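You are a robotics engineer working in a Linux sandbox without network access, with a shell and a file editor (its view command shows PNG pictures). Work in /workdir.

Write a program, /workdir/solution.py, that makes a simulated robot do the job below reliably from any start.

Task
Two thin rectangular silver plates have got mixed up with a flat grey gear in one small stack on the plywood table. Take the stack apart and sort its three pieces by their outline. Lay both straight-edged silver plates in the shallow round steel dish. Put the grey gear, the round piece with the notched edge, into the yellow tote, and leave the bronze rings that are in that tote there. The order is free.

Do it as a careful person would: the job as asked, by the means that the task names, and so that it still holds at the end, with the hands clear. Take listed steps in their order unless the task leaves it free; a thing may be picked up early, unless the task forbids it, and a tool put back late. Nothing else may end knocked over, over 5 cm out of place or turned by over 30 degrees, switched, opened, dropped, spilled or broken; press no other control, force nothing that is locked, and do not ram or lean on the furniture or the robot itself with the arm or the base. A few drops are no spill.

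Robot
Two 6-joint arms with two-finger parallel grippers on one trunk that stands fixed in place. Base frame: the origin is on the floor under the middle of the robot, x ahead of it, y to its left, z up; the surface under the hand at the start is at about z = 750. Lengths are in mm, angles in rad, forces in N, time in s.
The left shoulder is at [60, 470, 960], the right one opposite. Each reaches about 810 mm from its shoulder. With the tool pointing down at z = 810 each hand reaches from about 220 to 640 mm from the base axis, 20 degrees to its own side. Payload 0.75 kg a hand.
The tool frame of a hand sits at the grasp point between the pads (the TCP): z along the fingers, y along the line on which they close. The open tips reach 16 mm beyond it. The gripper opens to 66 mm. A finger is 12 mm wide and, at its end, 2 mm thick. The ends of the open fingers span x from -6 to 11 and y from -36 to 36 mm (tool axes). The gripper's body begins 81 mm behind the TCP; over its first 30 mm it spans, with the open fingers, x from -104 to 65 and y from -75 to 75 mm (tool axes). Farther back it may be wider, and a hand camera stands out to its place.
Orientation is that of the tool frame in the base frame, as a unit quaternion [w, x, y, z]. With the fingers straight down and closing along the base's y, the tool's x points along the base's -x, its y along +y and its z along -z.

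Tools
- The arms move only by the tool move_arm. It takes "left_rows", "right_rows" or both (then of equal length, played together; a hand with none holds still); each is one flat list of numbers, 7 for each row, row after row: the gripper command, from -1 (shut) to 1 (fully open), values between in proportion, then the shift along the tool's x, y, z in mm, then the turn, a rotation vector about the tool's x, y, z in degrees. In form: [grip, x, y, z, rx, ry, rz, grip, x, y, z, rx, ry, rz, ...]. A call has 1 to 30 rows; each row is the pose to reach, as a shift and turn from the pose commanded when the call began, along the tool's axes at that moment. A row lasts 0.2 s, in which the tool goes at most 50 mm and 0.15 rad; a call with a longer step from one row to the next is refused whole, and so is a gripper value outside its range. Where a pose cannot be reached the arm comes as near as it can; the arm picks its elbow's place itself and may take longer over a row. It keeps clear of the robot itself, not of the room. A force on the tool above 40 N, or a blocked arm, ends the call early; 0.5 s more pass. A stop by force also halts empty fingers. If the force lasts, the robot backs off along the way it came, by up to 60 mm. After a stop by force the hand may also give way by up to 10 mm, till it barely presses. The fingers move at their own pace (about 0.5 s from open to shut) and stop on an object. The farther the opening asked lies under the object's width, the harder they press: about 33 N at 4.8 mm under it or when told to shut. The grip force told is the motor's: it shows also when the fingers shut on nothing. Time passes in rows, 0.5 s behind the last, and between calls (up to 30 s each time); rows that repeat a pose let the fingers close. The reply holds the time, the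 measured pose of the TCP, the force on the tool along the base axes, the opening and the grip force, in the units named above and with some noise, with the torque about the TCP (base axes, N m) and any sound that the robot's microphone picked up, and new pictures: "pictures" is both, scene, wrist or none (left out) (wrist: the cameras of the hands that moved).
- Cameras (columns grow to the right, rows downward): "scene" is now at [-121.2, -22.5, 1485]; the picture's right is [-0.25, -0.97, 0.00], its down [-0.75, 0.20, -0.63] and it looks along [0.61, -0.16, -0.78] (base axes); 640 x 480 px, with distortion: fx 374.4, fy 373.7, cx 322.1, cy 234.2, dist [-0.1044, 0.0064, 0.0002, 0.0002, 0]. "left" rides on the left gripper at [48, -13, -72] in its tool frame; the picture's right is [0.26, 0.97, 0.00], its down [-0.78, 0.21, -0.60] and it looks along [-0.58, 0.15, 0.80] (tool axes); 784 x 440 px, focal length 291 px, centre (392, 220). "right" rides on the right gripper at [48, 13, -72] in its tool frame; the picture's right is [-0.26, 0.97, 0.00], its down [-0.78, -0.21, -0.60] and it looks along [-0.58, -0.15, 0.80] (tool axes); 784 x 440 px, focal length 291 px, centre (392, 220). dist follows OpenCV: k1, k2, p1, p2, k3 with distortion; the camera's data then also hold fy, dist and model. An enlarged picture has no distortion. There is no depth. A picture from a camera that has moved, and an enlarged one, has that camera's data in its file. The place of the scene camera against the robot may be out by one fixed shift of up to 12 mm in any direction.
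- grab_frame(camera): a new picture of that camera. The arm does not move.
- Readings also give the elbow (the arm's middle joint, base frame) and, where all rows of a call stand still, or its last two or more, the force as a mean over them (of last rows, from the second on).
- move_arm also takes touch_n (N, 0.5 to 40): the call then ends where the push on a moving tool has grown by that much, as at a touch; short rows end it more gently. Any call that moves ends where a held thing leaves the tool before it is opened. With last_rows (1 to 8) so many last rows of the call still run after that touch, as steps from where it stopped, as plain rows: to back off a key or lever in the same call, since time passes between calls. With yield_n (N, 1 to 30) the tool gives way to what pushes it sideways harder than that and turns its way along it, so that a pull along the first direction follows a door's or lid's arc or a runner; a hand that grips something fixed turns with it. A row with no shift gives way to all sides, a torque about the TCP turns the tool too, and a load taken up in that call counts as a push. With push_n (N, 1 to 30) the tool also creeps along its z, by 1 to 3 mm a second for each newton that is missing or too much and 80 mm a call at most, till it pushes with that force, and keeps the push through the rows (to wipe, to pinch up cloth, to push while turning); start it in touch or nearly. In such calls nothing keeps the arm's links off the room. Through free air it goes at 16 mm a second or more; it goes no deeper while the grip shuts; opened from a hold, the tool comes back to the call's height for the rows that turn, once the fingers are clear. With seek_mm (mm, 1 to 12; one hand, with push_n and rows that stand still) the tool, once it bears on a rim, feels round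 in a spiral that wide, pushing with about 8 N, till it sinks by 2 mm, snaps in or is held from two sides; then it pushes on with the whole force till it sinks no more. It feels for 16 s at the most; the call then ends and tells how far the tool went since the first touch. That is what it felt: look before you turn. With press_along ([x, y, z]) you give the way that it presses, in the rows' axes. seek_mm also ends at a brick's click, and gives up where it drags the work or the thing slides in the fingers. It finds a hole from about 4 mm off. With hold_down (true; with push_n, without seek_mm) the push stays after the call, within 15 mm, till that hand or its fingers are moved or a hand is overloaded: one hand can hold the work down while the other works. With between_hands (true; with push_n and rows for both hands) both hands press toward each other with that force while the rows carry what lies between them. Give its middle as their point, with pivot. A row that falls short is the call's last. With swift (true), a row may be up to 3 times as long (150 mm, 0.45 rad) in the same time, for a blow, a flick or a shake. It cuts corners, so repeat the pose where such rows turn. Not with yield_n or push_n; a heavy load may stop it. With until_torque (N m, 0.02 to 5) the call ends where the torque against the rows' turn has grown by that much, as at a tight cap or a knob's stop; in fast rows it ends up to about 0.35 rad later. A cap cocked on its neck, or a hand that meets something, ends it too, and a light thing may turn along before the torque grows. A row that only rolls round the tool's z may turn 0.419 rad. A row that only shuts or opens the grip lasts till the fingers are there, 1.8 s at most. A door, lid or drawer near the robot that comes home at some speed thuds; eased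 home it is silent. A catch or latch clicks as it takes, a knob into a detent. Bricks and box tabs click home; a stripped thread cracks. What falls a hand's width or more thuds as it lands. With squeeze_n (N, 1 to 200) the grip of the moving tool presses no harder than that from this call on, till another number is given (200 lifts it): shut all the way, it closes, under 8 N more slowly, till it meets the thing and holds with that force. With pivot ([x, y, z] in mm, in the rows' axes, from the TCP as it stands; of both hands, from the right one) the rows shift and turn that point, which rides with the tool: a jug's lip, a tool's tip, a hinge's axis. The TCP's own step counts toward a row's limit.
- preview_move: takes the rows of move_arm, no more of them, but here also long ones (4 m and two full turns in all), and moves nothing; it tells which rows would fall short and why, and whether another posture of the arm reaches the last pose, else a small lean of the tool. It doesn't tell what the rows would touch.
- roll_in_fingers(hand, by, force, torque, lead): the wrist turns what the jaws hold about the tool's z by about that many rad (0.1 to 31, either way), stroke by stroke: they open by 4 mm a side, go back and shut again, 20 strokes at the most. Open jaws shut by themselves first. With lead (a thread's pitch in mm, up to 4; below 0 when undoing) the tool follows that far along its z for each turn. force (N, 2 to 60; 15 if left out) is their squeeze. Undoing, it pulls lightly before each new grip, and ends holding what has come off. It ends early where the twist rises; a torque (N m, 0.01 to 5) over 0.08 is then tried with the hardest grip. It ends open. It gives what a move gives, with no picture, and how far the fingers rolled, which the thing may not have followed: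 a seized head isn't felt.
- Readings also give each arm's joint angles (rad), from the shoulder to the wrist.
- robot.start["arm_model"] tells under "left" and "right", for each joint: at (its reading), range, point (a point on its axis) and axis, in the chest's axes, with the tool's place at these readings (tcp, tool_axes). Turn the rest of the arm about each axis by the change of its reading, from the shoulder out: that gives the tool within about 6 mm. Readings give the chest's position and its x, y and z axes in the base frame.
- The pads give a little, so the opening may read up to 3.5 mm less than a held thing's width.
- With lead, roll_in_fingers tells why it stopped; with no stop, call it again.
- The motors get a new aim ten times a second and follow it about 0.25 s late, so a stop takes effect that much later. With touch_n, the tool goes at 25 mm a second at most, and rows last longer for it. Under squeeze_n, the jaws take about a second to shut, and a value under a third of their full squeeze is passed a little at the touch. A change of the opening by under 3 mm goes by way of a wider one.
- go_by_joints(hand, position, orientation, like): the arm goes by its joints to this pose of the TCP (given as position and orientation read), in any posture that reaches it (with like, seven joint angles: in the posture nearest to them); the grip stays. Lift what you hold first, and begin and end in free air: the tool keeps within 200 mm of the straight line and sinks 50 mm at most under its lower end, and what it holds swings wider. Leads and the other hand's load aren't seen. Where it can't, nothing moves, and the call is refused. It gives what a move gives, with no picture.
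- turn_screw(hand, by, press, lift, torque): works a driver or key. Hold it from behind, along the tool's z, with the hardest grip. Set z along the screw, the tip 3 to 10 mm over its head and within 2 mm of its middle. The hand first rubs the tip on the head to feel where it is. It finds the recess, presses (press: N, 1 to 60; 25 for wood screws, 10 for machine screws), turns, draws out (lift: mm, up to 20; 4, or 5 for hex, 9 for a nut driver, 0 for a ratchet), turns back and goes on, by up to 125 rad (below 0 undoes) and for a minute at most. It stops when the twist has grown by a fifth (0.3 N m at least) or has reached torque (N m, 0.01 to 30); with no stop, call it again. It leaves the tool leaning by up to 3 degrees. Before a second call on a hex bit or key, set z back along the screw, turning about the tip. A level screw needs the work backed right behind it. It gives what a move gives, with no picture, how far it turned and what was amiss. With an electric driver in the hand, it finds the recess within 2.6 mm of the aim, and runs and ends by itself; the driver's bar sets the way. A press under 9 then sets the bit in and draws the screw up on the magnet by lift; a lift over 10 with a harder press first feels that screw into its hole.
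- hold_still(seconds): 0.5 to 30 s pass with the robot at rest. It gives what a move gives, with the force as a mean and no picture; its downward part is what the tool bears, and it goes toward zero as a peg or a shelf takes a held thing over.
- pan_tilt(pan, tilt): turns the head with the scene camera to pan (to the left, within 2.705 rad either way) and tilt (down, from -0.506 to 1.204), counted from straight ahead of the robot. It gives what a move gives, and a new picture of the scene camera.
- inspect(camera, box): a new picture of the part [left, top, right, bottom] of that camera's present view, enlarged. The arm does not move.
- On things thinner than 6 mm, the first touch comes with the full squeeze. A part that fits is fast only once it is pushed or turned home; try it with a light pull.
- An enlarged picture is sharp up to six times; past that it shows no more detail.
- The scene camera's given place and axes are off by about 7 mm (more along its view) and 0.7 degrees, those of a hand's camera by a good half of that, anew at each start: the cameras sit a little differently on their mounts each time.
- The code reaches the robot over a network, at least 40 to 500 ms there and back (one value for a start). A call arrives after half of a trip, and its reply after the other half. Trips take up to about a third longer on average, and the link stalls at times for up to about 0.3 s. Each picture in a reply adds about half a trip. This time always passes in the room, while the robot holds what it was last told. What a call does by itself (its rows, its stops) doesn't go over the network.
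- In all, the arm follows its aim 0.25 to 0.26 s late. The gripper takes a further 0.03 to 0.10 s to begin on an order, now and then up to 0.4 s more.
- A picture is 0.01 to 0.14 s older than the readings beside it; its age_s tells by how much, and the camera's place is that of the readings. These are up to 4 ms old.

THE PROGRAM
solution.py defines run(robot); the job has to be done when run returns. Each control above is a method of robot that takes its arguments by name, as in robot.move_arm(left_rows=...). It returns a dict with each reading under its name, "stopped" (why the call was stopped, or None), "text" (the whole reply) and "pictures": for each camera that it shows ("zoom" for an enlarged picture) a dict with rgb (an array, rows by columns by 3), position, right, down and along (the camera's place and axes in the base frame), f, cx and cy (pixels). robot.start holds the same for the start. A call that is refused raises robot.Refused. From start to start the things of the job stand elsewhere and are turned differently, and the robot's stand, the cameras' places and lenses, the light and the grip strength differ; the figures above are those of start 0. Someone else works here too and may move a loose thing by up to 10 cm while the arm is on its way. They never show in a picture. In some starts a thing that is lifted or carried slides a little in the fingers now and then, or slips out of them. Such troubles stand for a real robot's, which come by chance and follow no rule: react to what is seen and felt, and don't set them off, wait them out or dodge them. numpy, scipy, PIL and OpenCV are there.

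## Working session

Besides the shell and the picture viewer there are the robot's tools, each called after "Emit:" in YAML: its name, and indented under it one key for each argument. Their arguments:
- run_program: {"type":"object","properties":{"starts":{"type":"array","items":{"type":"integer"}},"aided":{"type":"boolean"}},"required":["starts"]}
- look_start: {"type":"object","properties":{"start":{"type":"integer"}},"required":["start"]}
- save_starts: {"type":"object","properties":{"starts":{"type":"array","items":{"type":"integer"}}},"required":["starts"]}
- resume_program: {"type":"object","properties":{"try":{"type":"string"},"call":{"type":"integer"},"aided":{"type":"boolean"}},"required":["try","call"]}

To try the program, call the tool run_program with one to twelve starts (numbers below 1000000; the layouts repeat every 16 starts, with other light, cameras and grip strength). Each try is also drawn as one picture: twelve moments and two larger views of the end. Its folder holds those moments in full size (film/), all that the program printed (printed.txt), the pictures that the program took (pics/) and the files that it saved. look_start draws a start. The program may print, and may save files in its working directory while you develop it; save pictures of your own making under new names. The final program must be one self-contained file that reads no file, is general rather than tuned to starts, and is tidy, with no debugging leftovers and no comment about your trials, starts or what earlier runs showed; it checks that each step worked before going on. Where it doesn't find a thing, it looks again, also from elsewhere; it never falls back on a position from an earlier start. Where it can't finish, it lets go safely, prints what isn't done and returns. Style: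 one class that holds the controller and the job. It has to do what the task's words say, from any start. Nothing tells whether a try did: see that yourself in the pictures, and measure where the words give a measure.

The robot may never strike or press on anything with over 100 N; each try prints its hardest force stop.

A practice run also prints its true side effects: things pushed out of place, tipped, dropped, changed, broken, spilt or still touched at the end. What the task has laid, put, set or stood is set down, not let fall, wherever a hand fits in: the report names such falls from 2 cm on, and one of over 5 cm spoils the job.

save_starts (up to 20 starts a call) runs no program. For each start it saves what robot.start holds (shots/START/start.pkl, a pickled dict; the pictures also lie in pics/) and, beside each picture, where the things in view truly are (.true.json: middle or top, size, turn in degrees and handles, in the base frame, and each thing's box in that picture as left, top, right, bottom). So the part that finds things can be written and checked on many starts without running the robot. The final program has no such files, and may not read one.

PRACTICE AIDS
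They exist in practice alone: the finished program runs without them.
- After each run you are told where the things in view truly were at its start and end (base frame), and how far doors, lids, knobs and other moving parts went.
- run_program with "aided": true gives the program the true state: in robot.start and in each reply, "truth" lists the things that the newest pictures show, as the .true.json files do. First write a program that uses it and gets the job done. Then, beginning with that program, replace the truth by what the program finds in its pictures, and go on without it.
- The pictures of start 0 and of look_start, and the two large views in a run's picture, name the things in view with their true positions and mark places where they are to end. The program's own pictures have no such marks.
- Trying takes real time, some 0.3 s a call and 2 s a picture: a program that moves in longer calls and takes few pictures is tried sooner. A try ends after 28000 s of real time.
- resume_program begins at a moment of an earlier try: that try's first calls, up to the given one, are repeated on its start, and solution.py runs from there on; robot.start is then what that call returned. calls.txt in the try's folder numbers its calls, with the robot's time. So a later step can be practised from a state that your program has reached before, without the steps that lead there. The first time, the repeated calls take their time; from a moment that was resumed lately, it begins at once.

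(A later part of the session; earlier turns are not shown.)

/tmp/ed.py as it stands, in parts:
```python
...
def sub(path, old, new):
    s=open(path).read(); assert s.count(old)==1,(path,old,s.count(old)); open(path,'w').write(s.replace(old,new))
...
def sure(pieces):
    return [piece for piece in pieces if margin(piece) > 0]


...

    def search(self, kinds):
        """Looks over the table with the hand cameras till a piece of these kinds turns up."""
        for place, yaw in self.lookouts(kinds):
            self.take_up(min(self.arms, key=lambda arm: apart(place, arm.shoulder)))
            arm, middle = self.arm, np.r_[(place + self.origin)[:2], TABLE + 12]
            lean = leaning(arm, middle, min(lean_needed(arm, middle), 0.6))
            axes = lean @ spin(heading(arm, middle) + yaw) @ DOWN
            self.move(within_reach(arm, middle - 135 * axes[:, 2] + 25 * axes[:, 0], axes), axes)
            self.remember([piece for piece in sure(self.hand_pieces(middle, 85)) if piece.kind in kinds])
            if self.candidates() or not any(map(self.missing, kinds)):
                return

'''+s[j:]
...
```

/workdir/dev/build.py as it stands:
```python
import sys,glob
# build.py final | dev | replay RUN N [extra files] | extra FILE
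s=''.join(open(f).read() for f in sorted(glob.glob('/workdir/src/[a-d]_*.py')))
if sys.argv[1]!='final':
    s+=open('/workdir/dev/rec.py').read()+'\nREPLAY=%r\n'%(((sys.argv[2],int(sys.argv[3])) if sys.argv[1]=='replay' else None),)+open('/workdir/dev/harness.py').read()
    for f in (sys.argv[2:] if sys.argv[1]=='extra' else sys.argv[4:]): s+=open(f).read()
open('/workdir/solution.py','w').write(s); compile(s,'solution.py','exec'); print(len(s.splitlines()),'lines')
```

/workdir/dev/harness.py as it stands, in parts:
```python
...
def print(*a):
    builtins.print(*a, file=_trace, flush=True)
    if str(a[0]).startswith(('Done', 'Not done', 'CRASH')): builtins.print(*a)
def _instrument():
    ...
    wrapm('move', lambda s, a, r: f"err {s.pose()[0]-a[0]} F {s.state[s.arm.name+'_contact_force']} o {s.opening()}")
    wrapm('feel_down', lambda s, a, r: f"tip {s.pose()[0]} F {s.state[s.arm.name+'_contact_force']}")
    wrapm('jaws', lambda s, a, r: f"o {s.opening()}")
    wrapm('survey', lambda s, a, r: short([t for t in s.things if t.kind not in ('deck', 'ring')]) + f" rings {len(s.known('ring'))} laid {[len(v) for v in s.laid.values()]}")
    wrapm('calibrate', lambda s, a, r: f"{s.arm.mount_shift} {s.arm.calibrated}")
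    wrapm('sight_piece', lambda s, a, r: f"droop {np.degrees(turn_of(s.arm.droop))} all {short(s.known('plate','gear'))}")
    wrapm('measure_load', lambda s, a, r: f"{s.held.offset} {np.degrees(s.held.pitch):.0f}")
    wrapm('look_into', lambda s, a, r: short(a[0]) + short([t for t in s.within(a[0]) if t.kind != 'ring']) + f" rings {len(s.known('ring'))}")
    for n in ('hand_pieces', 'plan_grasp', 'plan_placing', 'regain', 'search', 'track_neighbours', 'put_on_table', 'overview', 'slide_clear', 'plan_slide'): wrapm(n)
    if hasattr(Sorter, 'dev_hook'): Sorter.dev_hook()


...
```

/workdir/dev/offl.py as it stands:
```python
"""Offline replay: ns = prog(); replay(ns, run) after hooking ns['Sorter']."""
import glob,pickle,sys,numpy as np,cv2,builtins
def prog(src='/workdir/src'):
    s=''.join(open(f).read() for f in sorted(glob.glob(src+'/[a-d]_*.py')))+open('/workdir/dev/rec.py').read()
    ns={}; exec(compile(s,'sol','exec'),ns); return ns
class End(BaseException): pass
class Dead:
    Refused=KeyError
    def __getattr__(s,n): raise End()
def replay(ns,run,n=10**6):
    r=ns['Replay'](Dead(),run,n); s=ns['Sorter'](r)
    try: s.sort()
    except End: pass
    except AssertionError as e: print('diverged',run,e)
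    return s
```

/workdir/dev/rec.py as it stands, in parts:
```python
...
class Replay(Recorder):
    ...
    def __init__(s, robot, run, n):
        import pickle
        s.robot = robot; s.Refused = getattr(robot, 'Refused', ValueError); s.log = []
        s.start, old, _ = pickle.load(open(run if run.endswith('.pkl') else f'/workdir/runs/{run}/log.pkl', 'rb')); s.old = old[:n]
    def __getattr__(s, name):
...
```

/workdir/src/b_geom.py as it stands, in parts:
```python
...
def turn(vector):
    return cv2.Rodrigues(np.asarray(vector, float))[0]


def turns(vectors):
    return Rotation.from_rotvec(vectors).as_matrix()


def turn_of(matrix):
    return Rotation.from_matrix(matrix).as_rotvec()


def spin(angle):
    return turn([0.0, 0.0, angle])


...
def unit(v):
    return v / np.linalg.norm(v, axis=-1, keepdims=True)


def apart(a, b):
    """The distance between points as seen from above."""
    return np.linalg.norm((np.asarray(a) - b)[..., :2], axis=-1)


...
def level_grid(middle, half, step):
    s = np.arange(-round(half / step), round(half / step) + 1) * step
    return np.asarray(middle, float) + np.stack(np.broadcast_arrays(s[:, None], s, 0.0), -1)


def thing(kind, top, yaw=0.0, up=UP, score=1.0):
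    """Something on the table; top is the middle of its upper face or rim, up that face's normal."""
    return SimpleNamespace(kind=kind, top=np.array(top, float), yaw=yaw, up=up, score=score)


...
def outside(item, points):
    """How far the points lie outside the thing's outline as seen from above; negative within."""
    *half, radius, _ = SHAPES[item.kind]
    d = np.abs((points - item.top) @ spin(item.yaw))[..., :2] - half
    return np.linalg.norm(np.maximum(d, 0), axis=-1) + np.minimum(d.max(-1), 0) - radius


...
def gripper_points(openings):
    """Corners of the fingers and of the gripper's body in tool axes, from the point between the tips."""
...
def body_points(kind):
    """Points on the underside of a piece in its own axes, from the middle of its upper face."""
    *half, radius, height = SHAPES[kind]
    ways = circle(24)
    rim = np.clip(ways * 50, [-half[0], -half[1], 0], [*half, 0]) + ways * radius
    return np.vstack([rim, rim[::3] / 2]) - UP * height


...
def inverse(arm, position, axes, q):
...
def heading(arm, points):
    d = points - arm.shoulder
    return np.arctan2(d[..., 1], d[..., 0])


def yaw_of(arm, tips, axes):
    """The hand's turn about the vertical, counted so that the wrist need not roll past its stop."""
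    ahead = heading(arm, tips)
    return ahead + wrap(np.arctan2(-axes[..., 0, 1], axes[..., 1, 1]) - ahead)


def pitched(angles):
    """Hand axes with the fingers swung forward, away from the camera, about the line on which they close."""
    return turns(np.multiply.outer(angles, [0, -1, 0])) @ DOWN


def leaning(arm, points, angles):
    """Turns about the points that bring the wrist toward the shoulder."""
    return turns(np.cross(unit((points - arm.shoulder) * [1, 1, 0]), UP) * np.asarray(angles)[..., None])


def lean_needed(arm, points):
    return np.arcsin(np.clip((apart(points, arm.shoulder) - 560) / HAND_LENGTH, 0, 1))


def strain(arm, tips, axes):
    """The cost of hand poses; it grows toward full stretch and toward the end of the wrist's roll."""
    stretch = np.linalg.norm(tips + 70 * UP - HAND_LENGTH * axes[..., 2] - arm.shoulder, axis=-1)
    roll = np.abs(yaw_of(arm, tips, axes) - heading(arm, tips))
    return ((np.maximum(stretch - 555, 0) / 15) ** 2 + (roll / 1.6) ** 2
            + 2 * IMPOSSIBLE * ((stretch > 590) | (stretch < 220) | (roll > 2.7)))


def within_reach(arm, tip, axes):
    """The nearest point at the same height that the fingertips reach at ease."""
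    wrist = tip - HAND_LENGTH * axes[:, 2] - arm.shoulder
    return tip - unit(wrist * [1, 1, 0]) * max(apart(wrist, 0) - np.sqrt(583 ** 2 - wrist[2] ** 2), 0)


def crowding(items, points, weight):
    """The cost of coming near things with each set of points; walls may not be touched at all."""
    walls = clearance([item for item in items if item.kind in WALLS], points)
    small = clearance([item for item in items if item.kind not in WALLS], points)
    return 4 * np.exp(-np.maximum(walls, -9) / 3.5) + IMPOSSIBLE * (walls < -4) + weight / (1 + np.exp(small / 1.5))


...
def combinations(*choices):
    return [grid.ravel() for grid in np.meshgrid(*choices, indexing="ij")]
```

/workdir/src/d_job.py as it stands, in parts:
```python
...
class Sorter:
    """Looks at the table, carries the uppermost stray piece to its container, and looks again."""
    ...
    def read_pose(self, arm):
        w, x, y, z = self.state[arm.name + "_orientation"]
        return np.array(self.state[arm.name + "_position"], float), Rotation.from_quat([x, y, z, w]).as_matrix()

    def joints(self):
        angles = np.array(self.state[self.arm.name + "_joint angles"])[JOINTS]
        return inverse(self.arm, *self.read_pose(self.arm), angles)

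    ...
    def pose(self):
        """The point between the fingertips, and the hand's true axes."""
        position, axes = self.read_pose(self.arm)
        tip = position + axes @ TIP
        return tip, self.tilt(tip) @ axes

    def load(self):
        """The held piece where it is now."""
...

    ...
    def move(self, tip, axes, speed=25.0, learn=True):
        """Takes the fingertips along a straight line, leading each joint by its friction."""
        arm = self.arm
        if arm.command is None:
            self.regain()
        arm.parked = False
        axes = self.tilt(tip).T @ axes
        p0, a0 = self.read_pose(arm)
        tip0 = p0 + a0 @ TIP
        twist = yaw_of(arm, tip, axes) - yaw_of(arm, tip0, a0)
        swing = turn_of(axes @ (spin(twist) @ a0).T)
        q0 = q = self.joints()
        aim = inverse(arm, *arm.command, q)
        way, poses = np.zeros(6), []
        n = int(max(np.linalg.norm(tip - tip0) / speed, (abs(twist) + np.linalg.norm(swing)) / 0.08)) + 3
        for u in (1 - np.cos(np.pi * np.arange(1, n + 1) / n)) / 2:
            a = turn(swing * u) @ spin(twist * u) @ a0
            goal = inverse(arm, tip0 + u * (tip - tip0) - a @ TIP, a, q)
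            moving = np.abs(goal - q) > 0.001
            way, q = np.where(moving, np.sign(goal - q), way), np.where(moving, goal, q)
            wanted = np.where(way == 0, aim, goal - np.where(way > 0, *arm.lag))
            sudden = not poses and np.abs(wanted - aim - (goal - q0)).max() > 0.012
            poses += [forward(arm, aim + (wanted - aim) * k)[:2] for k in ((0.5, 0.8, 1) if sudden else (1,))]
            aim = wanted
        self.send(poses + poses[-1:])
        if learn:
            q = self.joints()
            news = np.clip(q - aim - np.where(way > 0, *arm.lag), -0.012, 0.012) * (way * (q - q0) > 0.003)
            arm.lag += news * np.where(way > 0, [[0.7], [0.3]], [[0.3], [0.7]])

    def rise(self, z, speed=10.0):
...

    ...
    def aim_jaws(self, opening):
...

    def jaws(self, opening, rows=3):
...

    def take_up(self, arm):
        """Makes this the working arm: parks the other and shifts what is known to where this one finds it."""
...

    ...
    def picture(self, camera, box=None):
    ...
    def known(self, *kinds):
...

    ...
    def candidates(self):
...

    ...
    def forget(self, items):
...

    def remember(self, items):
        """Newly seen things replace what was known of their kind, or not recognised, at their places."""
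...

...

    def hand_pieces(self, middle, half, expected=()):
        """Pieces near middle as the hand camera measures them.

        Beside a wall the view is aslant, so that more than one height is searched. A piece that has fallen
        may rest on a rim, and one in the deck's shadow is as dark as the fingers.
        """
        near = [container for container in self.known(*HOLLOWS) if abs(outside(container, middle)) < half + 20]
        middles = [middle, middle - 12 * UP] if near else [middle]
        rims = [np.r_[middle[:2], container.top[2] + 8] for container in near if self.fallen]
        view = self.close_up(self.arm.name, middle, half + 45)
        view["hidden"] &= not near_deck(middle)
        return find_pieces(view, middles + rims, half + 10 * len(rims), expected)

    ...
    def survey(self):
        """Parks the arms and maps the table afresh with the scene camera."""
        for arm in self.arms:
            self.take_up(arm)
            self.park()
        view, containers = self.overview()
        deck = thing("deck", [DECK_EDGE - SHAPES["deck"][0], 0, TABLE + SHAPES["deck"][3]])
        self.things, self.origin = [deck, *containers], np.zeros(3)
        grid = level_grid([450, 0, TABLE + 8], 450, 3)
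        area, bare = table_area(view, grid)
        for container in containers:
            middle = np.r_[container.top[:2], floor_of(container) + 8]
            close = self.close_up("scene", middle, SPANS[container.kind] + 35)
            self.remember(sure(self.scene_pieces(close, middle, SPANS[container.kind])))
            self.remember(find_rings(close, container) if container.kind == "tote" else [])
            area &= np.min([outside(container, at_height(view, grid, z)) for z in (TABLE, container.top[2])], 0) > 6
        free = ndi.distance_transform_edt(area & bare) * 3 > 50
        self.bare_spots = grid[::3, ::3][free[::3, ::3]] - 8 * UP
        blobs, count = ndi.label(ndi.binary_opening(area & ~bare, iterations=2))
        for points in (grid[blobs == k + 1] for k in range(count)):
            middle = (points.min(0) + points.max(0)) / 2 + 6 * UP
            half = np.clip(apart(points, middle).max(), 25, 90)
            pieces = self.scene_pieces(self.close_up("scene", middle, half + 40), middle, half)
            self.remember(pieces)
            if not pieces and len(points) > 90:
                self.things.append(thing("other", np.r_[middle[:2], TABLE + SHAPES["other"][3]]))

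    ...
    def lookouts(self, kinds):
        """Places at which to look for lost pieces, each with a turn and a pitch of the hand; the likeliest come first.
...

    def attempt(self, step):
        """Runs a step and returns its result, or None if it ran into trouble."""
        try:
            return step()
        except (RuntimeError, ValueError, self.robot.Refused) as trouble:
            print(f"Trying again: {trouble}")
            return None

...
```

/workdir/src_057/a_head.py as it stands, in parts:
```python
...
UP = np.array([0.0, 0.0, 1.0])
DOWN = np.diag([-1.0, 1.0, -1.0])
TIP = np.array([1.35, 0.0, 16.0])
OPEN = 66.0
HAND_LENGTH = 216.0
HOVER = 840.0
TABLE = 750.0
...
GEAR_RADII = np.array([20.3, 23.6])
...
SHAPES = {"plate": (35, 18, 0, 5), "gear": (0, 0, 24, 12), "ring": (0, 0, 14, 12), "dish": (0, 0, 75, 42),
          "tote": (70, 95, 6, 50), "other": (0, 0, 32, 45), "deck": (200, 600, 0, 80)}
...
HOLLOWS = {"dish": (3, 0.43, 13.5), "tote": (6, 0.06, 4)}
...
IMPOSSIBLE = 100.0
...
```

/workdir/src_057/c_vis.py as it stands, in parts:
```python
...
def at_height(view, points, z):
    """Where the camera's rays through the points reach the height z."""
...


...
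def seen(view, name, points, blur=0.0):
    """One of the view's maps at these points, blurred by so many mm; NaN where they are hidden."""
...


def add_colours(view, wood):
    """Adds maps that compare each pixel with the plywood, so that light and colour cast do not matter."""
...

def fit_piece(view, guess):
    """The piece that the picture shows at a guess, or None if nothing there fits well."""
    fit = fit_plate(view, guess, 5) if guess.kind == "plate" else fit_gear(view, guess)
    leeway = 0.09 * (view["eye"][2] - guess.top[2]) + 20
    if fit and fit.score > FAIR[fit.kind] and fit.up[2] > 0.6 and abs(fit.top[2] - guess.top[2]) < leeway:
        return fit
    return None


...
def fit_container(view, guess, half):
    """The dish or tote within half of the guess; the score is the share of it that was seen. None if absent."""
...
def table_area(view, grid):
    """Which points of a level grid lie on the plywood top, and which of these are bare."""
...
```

View /workdir/m1.png

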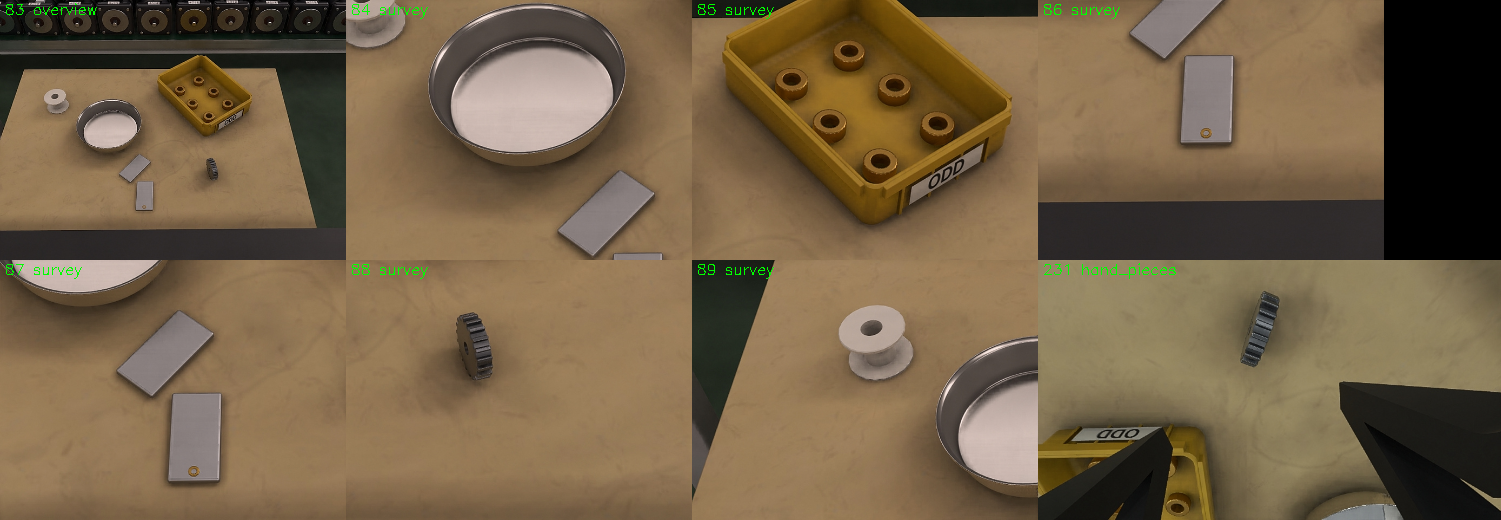

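View /workdir/m0.png

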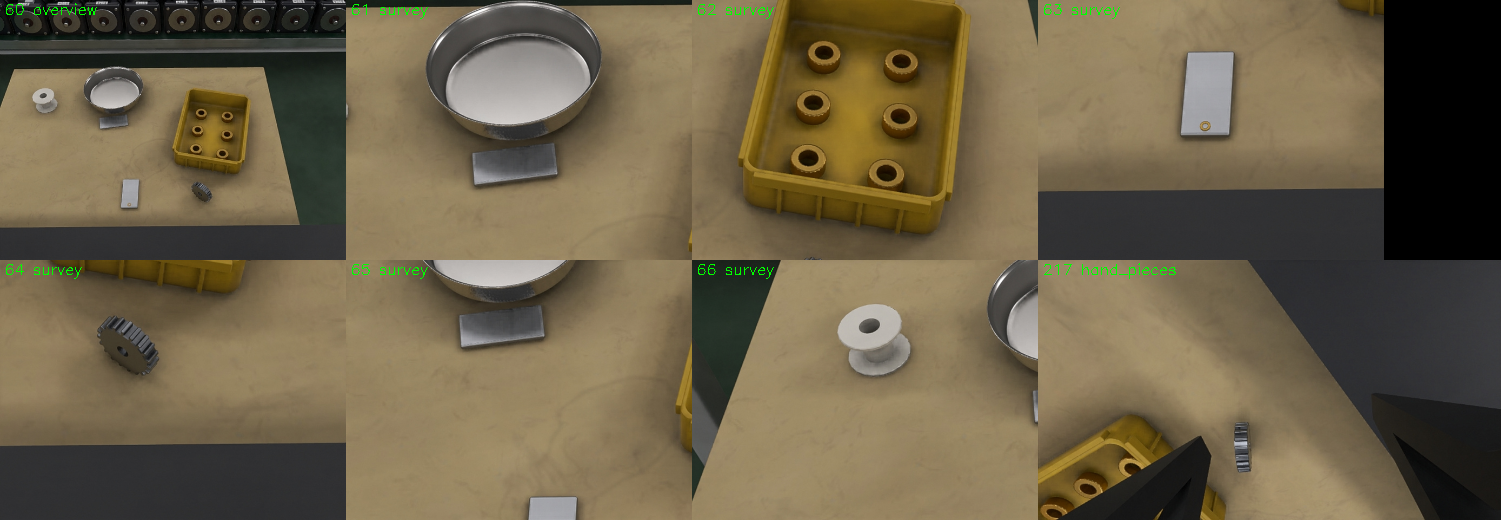

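```bash
cd /workdir && cat > /tmp/reach.py <<'E'
import sys; sys.path.insert(0,'/workdir/dev')
from offl import *
import pickle
ns=prog(); globals().update({k:v for k,v in ns.items() if not k.startswith('__')})
np.set_printoptions(precision=2,suppress=True)
start,log,views=pickle.load(open('/workdir/runs/067_start5/log.pkl','rb'))
class R: pass
r=R(); r.start=start
s=Sorter(r)
s.state.update({k:v for k,v in log[235][2].items()}); s.arm=s.arms[1]; arm=s.arm
print(s.pose()[0], s.joints(), start['arm_model']['right']['range'])
for place,yaw in (((570,-73.7),0),((570,-73.7),1.4),((570,-73.7),-1.4),((470,-180),0),((456,151),0)):
    middle=np.r_[place,TABLE+12]
    lean = leaning(arm, middle, min(lean_needed(arm, middle), 0.6))
    axes = lean @ spin(heading(arm, middle) + yaw) @ pitched(0.0)
    tip=within_reach(arm, middle - 135 * axes[:, 2] + 25 * axes[:, 0], axes)
    p0,a0=s.read_pose(arm); tip0=p0+a0@TIP
    twist = yaw_of(arm, tip, axes) - yaw_of(arm, tip0, a0); swing = turn_of(axes @ (spin(twist) @ a0).T)
    q=s.joints(); out=[]
    for u in np.linspace(0,1,11):
        a = turn(swing * u) @ spin(twist * u) @ a0; t=tip0+u*(tip-tip0)
        w=np.linalg.norm(t-HAND_LENGTH*a[:,2]-arm.shoulder)
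        try: q=inverse(arm,t-a@TIP,a,q); out.append(f'{w:.0f}')
        except RuntimeError: out.append(f'{w:.0f}!')
    print(place,yaw,tip,out)
print(np.linalg.norm(np.diff(arm.point,axis=0),axis=1))
E
python3 /tmp/reach.py
```

```text
[469.79 -87.01 893.43] [0.64 0.96 0.56 0.29 1.72 1.29] [[-3.05433, 3.05433], [-1.81514, 1.22173], [0.0, 0.0], [0.03491, 3.10669], [-3.05433, 3.05433], [-1.8326, 2.19911], [-3.05433, 3.05433]]
(570, -73.7) 0 [ 509.51 -120.71  875.93] ['596', '590', '583', '576', '568', '559', '548', '537', '525', '511', '497']
(570, -73.7) 1.4 [ 539.66 -128.48  884.18] ['596', '605', '611!', '615!', '613!', '608!', '597', '582', '562', '541', '518']
(570, -73.7) -1.4 [509.42 -89.57 884.18] ['596', '588', '581', '573', '565', '557', '549', '541', '533', '526', '518']
(470, -180) 0 [ 449.59 -194.44  897.  ] ['596', '589', '582', '575', '567', '558', '549', '538', '527', '514', '501']
(456, 151) 0 [403.92  69.33 859.3 ] ['596', '591', '587', '581', '575', '568', '560', '552', '542', '533', '523']
[ 48.1  305.83 200.02 100.01 104.81]
```

```bash
cd /workdir && cp -r src src_067 && cat > /tmp/upr.py <<'E'
import sys; sys.path.insert(0,'/workdir/dev')
from offl import *
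import pickle,os
ns=prog(); globals().update({k:v for k,v in ns.items() if not k.startswith('__')})
np.set_printoptions(precision=1,suppress=True)
def patches_of(view, middle, half):
    grid = level_grid([*middle[:2], TABLE + GEAR_RADII[1]], half, 1.0)
    blue=seen(view, "blue", grid, 0.8); light=seen(view,'light',grid,0.8)
    patches, count = ndi.label(ndi.binary_opening(blue > 1.14, iterations=2))
    for k in range(count):
        m=patches==k+1; points=grid[m]; mid=points.mean(0)
        ways=np.linalg.svd(points-mid,full_matrices=False)[2]
        length,width=np.ptp((points-mid)@ways[:2].T,axis=0)
        ring=ndi.binary_dilation(m,iterations=5)&~ndi.binary_dilation(m,iterations=3)
        wood=np.mean(np.abs(blue[ring]-0.97)<0.17)
        yield mid,length,width,np.degrees(np.arctan2(ways[0,1],ways[0,0]))%180,np.median(light[m]),wood
for run,lo,hi in (('067_start5',204,238),('067_start9',200,231)):
    start,log,views=pickle.load(open(f'/workdir/runs/{run}/log.pkl','rb'))
    wood=None
    for t,v,n in views:
        if t!='hand_pieces' or n>hi: continue
        v={**v,'rgb':ns['_unpack'](v['rgb'])}; wood=add_colours(v,wood)['wood']
        if n<lo: continue
        ray=v['axes'][2]; mid=v['eye']+ray*(762-v['eye'][2])/ray[2]
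        for p in patches_of(v,mid,150):
            if 25<p[1]<70: print(run,n,p[0],'l%.0f w%.0f yaw%.0f light%.2f wood%.2f'%p[1:],'eye off %.0f'%apart(v['eye'],p[0]))
E
python3 /tmp/upr.py
```

```text
067_start5 205 [ 484.2 -152.5  773.6] l60 w5 yaw128 light0.78 wood0.47 eye off 89
067_start5 205 [510.  103.4 773.6] l68 w29 yaw47 light0.63 wood0.58 eye off 249
067_start5 207 [ 486.4 -152.6  773.6] l69 w5 yaw128 light0.75 wood0.51 eye off 91
067_start5 209 [ 485.3 -155.5  773.6] l69 w4 yaw128 light0.82 wood0.50 eye off 69
067_start5 214 [537.2 259.4 773.6] l43 w14 yaw1 light1.01 wood0.96 eye off 155
067_start5 216 [354.  -95.7 773.6] l60 w32 yaw178 light0.63 wood0.79 eye off 227
067_start5 222 [420.6 135.4 773.6] l40 w26 yaw97 light0.92 wood0.69 eye off 238
067_start5 225 [341.8 -96.9 773.6] l60 w17 yaw30 light0.50 wood0.85 eye off 214
067_start5 231 [ 346.2 -102.4  773.6] l48 w15 yaw18 light0.50 wood1.00 eye off 41
067_start5 231 [432.   95.1 773.6] l57 w22 yaw148 light0.98 wood0.65 eye off 255
067_start5 237 [ 370.8 -286.6  773.6] l25 w9 yaw1 light0.90 wood0.71 eye off 229
067_start9 202 [283.  -56.4 773.6] l48 w15 yaw66 light0.50 wood0.99 eye off 131
067_start9 202 [557.1  94.7 773.6] l50 w30 yaw141 light0.55 wood0.98 eye off 261
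067_start9 204 [524.3 136.6 773.6] l52 w21 yaw94 light1.02 wood0.73 eye off 232
067_start9 206 [284.8 -72.  773.6] l49 w30 yaw50 light0.54 wood0.99 eye off 177
067_start9 212 [287.8 -58.9 773.6] l38 w15 yaw86 light0.46 wood0.77 eye off 235
067_start9 214 [288.  -45.4 773.6] l34 w11 yaw86 light0.42 wood0.60 eye off 162
067_start9 214 [549.3 142.1 773.6] l69 w45 yaw12 light0.82 wood0.43 eye off 248
067_start9 217 [292.9 -50.3 773.6] l57 w15 yaw51 light0.68 wood1.00 eye off 146
067_start9 223 [284.7 -53.1 773.6] l65 w15 yaw56 light0.65 wood1.00 eye off 201
067_start9 223 [ 407.3 -242.2  773.6] l53 w6 yaw1 light0.39 wood0.93 eye off 236
067_start9 225 [295.9 -52.1 773.6] l31 w15 yaw54 light0.60 wood0.92 eye off 60
```

```bash
cd /workdir && python3 - <<'E'
import json,glob,collections
c=collections.Counter()
for f in glob.glob('shots/*/pics/*scene*.true.json'):
    T=json.load(open(f)); T=T['things'] if isinstance(T,dict) else T
    for t in T: c[(t['name'],str(t.get('size')))]+=1
for k,v in c.most_common(): print(k,v)
E
cat > /tmp/blobs.py <<'E'
import sys; sys.path.insert(0,'/workdir/dev')
from offl import *
import pickle,os,glob
ns=prog(); globals().update({k:v for k,v in ns.items() if not k.startswith('__')})
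np.set_printoptions(precision=0,suppress=True)
runs=sorted(glob.glob('/workdir/runs/*/log.pkl'))
print(len(runs))
for f in runs[-8:]+runs[20:-8:6]:
    try: start,log,views=pickle.load(open(f,'rb'))
    except Exception as e: continue
    wood=None; seenb=set()
    for t,v,n in [x for x in views if x[0]=='overview'][:8]:
        v={**v,'rgb':ns['_unpack'](v['rgb'])}; wood=add_colours(v,wood)['wood']
        guesses = [thing(kind, [450, 0, TABLE + SHAPES[kind][3]]) for kind in HOLLOWS]
        found = [fit_container(v, guess, 400) for guess in guesses]
        if not all(found): continue
        for c,g in zip(found,guesses): c.top=at_height(v,c.top,g.top[2])
        grid = level_grid([450, 0, TABLE + 8], 450, 3); area, bare = table_area(v, grid)
        for c in found: area &= np.min([outside(c, at_height(v, grid, z)) for z in (TABLE, c.top[2])], 0) > 6
        blobs, count = ndi.label(ndi.binary_opening(area & ~bare, iterations=2))
        for p in (grid[blobs == k + 1] for k in range(count)):
            key=(len(p)//10,*np.round(p.mean(0)[:2]/20))
            if len(p)<=110 and key not in seenb: seenb.add(key); print(f.split('/')[-2],n,len(p),p.mean(0)[:2],'off containers %.0f'%min(outside(c,p.mean(0)) for c in found))
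E
timeout 550 python3 /tmp/blobs.py
```

```text
('bronze bush', '[28.0, 28.0, 12.0]') 102
('lot plate', '[70.0, 36.0, 5.0]') 34
('steel parts dish', '[150.0, 146.0, 42.0]') 17
('spur gear', '[48.0, 48.0, 12.0]') 17
('odd parts tote', '[150.0, 200.0, 50.0]') 17
('coil bobbin', '[54.0, 54.0, 36.0]') 16
166
067_start5 83 59 [358. -90.] off containers 89
067_start5 163 63 [357. -90.] off containers 90
067_start5 163 13 [ 549. -192.] off containers 5
067_start9 60 56 [303. -64.] off containers 50
067_start9 74 65 [301. -66.] off containers 52
016_start13 60 13 [ 411. -192.] off containers 16
026_start5 33 13 [ 549. -192.] off containers 5
030_start164 65 103 [236.  21.] off containers 83
031_start161 91 75 [212.  79.] off containers 177
033_start161 68 83 [213.  85.] off containers 173
036_start181 6 13 [ 546. -213.] off containers 8
036_start181 84 13 [ 543. -210.] off containers 5
```

```bash
cd /workdir && cat > /tmp/e1.py <<'E'
exec(open('/tmp/ed.py').read().split("sub(A,")[0])
sub(B,'''def within_reach(arm, tip, axes):
    """The nearest point at the same height that the fingertips reach at ease."""
    wrist = tip - HAND_LENGTH * axes[:, 2] - arm.shoulder
    return tip - unit(wrist * [1, 1, 0]) * max(apart(wrist, 0) - np.sqrt(583 ** 2 - wrist[2] ** 2), 0)
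''','''def within_reach(arm, tip, axes, stretch=583):
    """The nearest point at the same height that the fingertips reach with the wrist no farther out than stretch."""
    wrist = tip - HAND_LENGTH * axes[:, 2] - arm.shoulder
    return tip - unit(wrist * [1, 1, 0]) * max(apart(wrist, 0) - np.sqrt(stretch ** 2 - wrist[2] ** 2), 0)
''')
sub(D,'''            goal = inverse(arm, tip0 + u * (tip - tip0) - a @ TIP, a, q)
''','''            goal = inverse(arm, within_reach(arm, tip0 + u * (tip - tip0), a, 601) - a @ TIP, a, q)
''')
sub(D,'len(points) > 90','len(points) > 40')
sub(C,'''def fit_piece(view, guess):''','''def find_upright_gear(view, middle, half):
    """The gear if it stands on its edge near middle, a narrow dark grey patch; its yaw is that of its faces' plane."""
    grid = level_grid([*middle[:2], TABLE + GEAR_RADII[1]], half, 1.0)
    blue, light = (seen(view, name, grid, 0.8) for name in ("blue", "light"))
    patches, count = ndi.label(ndi.binary_opening(blue > 1.14, iterations=2))
    for patch in (patches == k + 1 for k in range(count)):
        centre = grid[patch].mean(0)
        ways = np.linalg.svd(grid[patch] - centre, full_matrices=False)[2]
        length, width, _ = np.ptp(grid[patch] @ ways.T, axis=0)
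        around = blue[ndi.binary_dilation(patch, iterations=5) & ~ndi.binary_dilation(patch, iterations=3)]
        if 42 < length < 58 and 9 < width < 30 and np.median(light[patch]) < 0.75 and np.mean(around < 1.14) > 0.85:
            return thing("gear", centre + GEAR_RADII[1] * UP, np.arctan2(ways[0, 1], ways[0, 0]))
    return None


def fit_piece(view, guess):''')
sub(D,'''    def search(self, kinds):
        """Looks over the table with the hand cameras till a piece of these kinds turns up."""
        for place, yaw, pitch in self.lookouts(kinds):
            self.take_up(min(self.arms, key=lambda arm: apart(place, arm.shoulder)))
            arm, middle = self.arm, np.r_[(place + self.origin)[:2], TABLE + 12]
            lean = leaning(arm, middle, min(lean_needed(arm, middle), 0.6))
            axes = lean @ spin(heading(arm, middle) + yaw) @ pitched(pitch)
            self.move(within_reach(arm, middle - 135 * axes[:, 2] + 25 * axes[:, 0], axes), axes)
            self.remember([piece for piece in sure(self.hand_pieces(middle, 85)) if piece.kind in kinds])
            if self.candidates() or not any(map(self.missing, kinds)):
                return
''','''    def look_out(self, kinds, place, yaw, pitch):
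        """Looks for pieces of these kinds round a place; returns the gear if it stands on its edge there."""
        self.take_up(min(self.arms, key=lambda arm: apart(place, arm.shoulder)))
        arm, middle = self.arm, np.r_[(place + self.origin)[:2], TABLE + 12]
        lean = leaning(arm, middle, min(lean_needed(arm, middle), 0.6))
        axes = lean @ spin(heading(arm, middle) + yaw) @ pitched(pitch)
        self.move(within_reach(arm, middle - 135 * axes[:, 2] + 25 * axes[:, 0], axes), axes)
        self.remember([piece for piece in sure(self.hand_pieces(middle, 85)) if piece.kind in kinds])
        if "gear" not in kinds or self.candidates():
            return None
        gear = find_upright_gear(self.picture(arm.name), middle, 85)
        return gear if gear and all(outside(item, gear.top) > 0 for item in self.known(*HOLLOWS)) else None

    def search(self, kinds):
        """Looks over the table with the hand cameras till a piece of these kinds turns up."""
        for lookout in self.lookouts(kinds):
            gear = self.attempt(self.look_out, kinds, *lookout)
            if gear and self.attempt(self.topple, gear):
                self.attempt(self.look_out, kinds, gear.top - self.origin, 0.0, 0.0)
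            if self.candidates() or not any(map(self.missing, kinds)):
                return

    def topple(self, gear):
        """Tips the upright gear onto a face with the shut fingertips, toward the freer side; tells whether it tried."""
        self.forget([item for item in self.known("other") if apart(item.top, gear.top) < 45])
        side, yaw, lean = combinations([-1, 1], np.arange(12) * np.pi / 6, np.radians([0, 10, 20, 30]))
        strokes = np.outer(side, 26 * spin(gear.yaw)[:, 1])
        tips = gear.top - 14 * UP - strokes
        axes = leaning(self.arm, tips, lean) @ turns(np.outer(yaw, UP)) @ DOWN
        fingers = tips[:, None] + gripper_points([0]) @ axes.transpose(0, 2, 1)
        landing = (tips + 2.2 * strokes)[:, None] + body_points("gear")
        cost = (strain(self.arm, tips, axes) + (lean / 0.4) ** 2 + np.minimum(crowding(self.things, landing, 3), 9)
                + crowding(self.things, fingers, 3) + crowding(self.things, fingers + 1.6 * strokes[:, None], 3))
        k = cost.argmin()
        if cost[k] >= IMPOSSIBLE:
            return False
        self.aim_jaws(0)
        self.move(within_reach(self.arm, np.r_[tips[k, :2], HOVER], axes[k]), axes[k])
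        for tip in (tips[k], tips[k] + 1.6 * strokes[k]):
            self.move(tip, axes[k], 4, learn=False)
        self.rise(HOVER)
        self.jaws(OPEN)
        return True
''')
sub(D,'''    def attempt(self, step):
        """Runs a step and returns its result, or None if it ran into trouble."""
        try:
            return step()
''','''    def attempt(self, step, *arguments):
        """Runs a step and returns its result, or None if it ran into trouble."""
        try:
            return step(*arguments)
''')
E
python3 /tmp/e1.py && sed -i "s/'slide_clear', 'plan_slide')/'slide_clear', 'plan_slide', 'look_out', 'topple')/" dev/harness.py && mkdir -p dev/pseudo && ls dev/pseudo && python3 - <<'E'
import pickle
for r in ('067_start5','067_start9'):
    s,log,views=pickle.load(open(f'/workdir/runs/{r}/log.pkl','rb'))
    print(r,[(i+1,log[i][0],round(log[i][2].get('time',0))) for i in range(186,204)])
E
sed -n 190,200p runs/067_start5/calls.txt | cut -c1-120
```

```text
221.pkl
067_start5 [(187, 'grab_frame', 0), (188, 'move_arm', 345), (189, 'grab_frame', 0), (190, 'move_arm', 348), (191, 'move_arm', 350), (192, 'move_arm', 352), (193, 'move_arm', 354), (194, 'move_arm', 357), (195, 'move_arm', 360), (196, 'inspect', 0), (197, 'move_arm', 365), (198, 'pan_tilt', 366), (199, 'inspect', 0), (200, 'inspect', 0), (201, 'inspect', 0), (202, 'inspect', 0), (203, 'inspect', 0), (204, 'move_arm', 376)]
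067_start9 [(187, 'move_arm', 310), (188, 'move_arm', 311), (189, 'move_arm', 312), (190, 'move_arm', 315), (191, 'move_arm', 318), (192, 'move_arm', 319), (193, 'inspect', 0), (194, 'move_arm', 324), (195, 'pan_tilt', 325), (196, 'inspect', 0), (197, 'inspect', 0), (198, 'inspect', 0), (199, 'inspect', 0), (200, 'inspect', 0), (201, 'move_arm', 334), (202, 'inspect', 0), (203, 'move_arm', 339), (204, 'inspect', 0)]
190 348.3 s move_arm
191 349.5 s move_arm
192 351.9 s move_arm
193 354.5 s move_arm
194 357.4 s move_arm
195 359.9 s move_arm
196 360.1 s inspect
197 364.9 s move_arm
198 366.1 s pan_tilt
199 366.5 s inspect
200 367.9 s inspect
```

```bash
cd /workdir && python3 dev/build.py replay 067_start5 0
```

```text
1565 lines
```

Emit:
resume_program:
  try: "067_start5"
  call: 197
  aided: false

```text
start 5: the program ran to its end; ended at 529 s after 76 calls; force stops 0; side effects: none; picture: runs/068_start5/film.png
truly, at the start (base frame, mm): lot plate middle [290.0, 50.0, 769.0], turned 0.0 degrees; steel parts dish middle [460.0, 137.0, 771.0], turned -105.0 degrees; spur gear middle [290.0, 50.0, 761.0], turned 0.0 degrees; odd parts tote middle [566.0, -89.0, 775.0], turned -54.0 degrees; lot plate middle [290.0, 50.0, 752.0], turned 0.0 degrees; bronze bush middle [502.0, -100.0, 760.0], turned -34.0 degrees; bronze bush middle [542.0, -150.0, 760.0], turned -67.0 degrees; bronze bush middle [545.0, -61.0, 760.0], turned -77.0 degrees; bronze bush middle [587.0, -118.0, 760.0], turned -60.0 degrees; coil bobbin middle [550.0, 280.0, 768.0], turned 0.0 degrees; bronze bush middle [594.0, -31.0, 760.0], turned -30.0 degrees; bronze bush middle [628.0, -81.0, 760.0], turned -69.0 degrees
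truly, at the end (base frame, mm): lot plate middle [441.0, 113.0, 766.0], turned -33.0 degrees; steel parts dish middle [459.0, 135.0, 771.0], turned -107.0 degrees; spur gear middle [547.0, -106.0, 760.0], turned 31.0 degrees; odd parts tote middle [566.0, -89.0, 775.0], turned -54.0 degrees; lot plate middle [470.0, 149.0, 766.0], turned -37.0 degrees; coil bobbin middle [550.0, 280.0, 768.0], turned 0.0 degrees
Done: all three pieces are sorted.
```

```bash
cd /workdir && grep -a "look_out\|topple\|search\|survey\|Trying" runs/068_start5/trace.txt | cut -c1-260; n=$(grep -an "topple" runs/068_start5/trace.txt | head -1 | cut -d: -f1); sed -n "$((n-6)),$((n+3))p" runs/068_start5/trace.txt | cut -c1-200; python3 dev/build.py replay 067_start9 0
```

```text
 372.2 #11 survey [] -> None [<dish [456.7 151.8 792. ] y-0 t0 s0.87>, <tote [570.1 -73.6 800. ] y-52 t0 s1.21>, <plate [463.4 164.4 771.5] y143 t0 s0.97>, <plate [434.6 127.2 771.5] y148 t0 s0.95>, <other [358.5 -90.  795. ] y0 t0 s1.00>, <other [559.5 304.5 
 382.8 #14 look_out [[gear], [215.   0. 750.], 0.0, 0.0] -> None 
 393.4 #18 look_out [[gear], [215. -80. 750.], 0.0, 0.0] -> None 
 404.5 #22 look_out [[gear], [215.  80. 750.], 0.0, 0.0] -> None 
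 415.2 #26 look_out [[gear], [ 215. -160.  750.], 0.0, 0.0] -> None 
 425.8 #30 look_out [[gear], [215. 160. 750.], 0.0, 0.0] -> None 
 436.2 #34 look_out [[gear], [358.5 -90.  795. ], 0.0, 0.0] -> <gear [ 336.6 -108.5  797.2] y18 t0 s1.00> 
 454.0 #39 topple [<gear [ 336.6 -108.5  797.2] y18 t0 s1.00>] -> True 
 456.3 #41 look_out [[gear], [ 336.6 -108.5  797.2], 0.0, 0.0] -> None 
 456.3 #41 search [[gear]] -> None 
 523.8 #76 survey [] -> None [<dish [456.7 151.8 792. ] y0 t0 s0.88>, <tote [570.1 -73.6 800. ] y-52 t0 s1.15>, <plate [463.4 164.4 771.5] y143 t0 s0.97>, <plate [434.6 127.2 771.5] y148 t0 s0.95>, <gear [549.9 -94.1 762. ] y0 t0 s1.00>, <other [559.5 304.5 79
 436.2 #34 look_out [[gear], [358.5 -90.  795. ], 0.0, 0.0] -> <gear [ 336.6 -108.5  797.2] y18 t0 s1.00> 
 440.4 #35 move [[328.5 -83.8 840. ], A] -> None err [-1.2 -4.  -4. ] F [-2.7, -3.8, 4.3] o 0.1
 444.6 #36 move [[328.5 -83.8 783.2], A, 4] -> None err [ 0.5  1.  -0.8] F [4.0, 4.6, 5.1] o 0.1
 448.6 #37 move [[ 341.4 -123.4  783.2], A, 4] -> None err [ 0.5 -1.2 -5.1] F [10.7, 15.0, -6.8] o 0.1
 451.4 #38 move [[ 341.9 -124.5  840. ], A, 10.0] -> None err [-0.7 -1.2 -4.9] F [-1.5, -1.4, -10.2] o 0.1
 454.0 #39 jaws [66.0] -> None o 65.8
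 454.0 #39 topple [<gear [ 336.6 -108.5  797.2] y18 t0 s1.00>] -> True 
 456.3 #40 move [[ 321.4 -128.4  897. ], A] -> None err [ 0.1 -0.3 -1.3] F [-0.1, -1.2, -9.8] o 65.8
 456.3 #41 hand_pieces [[ 336.6 -108.5  762. ], 85] -> [<gear [ 344.  -131.6  761.6] y0 t5 s0.87>] 
 456.3 #41 look_out [[gear], [ 336.6 -108.5  797.2], 0.0, 0.0] -> None 
1565 lines
```

Emit:
resume_program:
  try: "067_start9"
  call: 194
  aided: false

```text
start 9: the program ran to its end; ended at 432 s after 60 calls; force stops 0; side effects: none; picture: runs/069_start9/film.png
truly, at the start (base frame, mm): lot plate middle [290.0, 100.0, 769.0], turned 0.0 degrees; steel parts dish middle [574.0, 156.0, 771.0], turned -133.0 degrees; spur gear middle [290.0, 100.0, 761.0], turned 0.0 degrees; odd parts tote middle [446.0, -87.0, 775.0], turned 78.0 degrees; lot plate middle [290.0, 100.0, 752.0], turned 0.0 degrees; bronze bush middle [384.0, -105.0, 760.0], turned 102.0 degrees; bronze bush middle [399.0, -46.0, 760.0], turned 63.0 degrees; bronze bush middle [439.0, -121.0, 760.0], turned 55.0 degrees; bronze bush middle [454.0, -52.0, 760.0], turned 72.0 degrees; coil bobbin middle [550.0, 330.0, 768.0], turned 0.0 degrees; bronze bush middle [497.0, -128.0, 760.0], turned 98.0 degrees; bronze bush middle [507.0, -64.0, 760.0], turned 65.0 degrees
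truly, at the end (base frame, mm): lot plate middle [561.0, 135.0, 766.0], turned -30.0 degrees; steel parts dish middle [573.0, 156.0, 771.0], turned -133.0 degrees; spur gear middle [473.0, -87.0, 760.0], turned 11.0 degrees; odd parts tote middle [446.0, -87.0, 775.0], turned 78.0 degrees; lot plate middle [586.0, 175.0, 766.0], turned -31.0 degrees; coil bobbin middle [550.0, 330.0, 768.0], turned 0.0 degrees
Done: all three pieces are sorted.
```

```bash
cd /workdir && python3 dev/build.py final && awk 'length>120{print FILENAME": "FNR": "length}' solution.py; python3 -m pyflakes solution.py 2>&1 | head; grep -n "open(\|pickle\|truth\|print(" solution.py; cp -r src src_070; cp solution.py solution_cand_v5.py
```

```text
1466 lines
python3.13: No module named pyflakes
1425:                print(f"The {piece.kind} fell into the {HOMES[piece.kind]}; it is taken up to be laid down properly.")
1449:            print(f"Trying again: {trouble}")
1462:        print("Not done: " + "; ".join(undone) if undone else "Done: all three pieces are sorted.")
```

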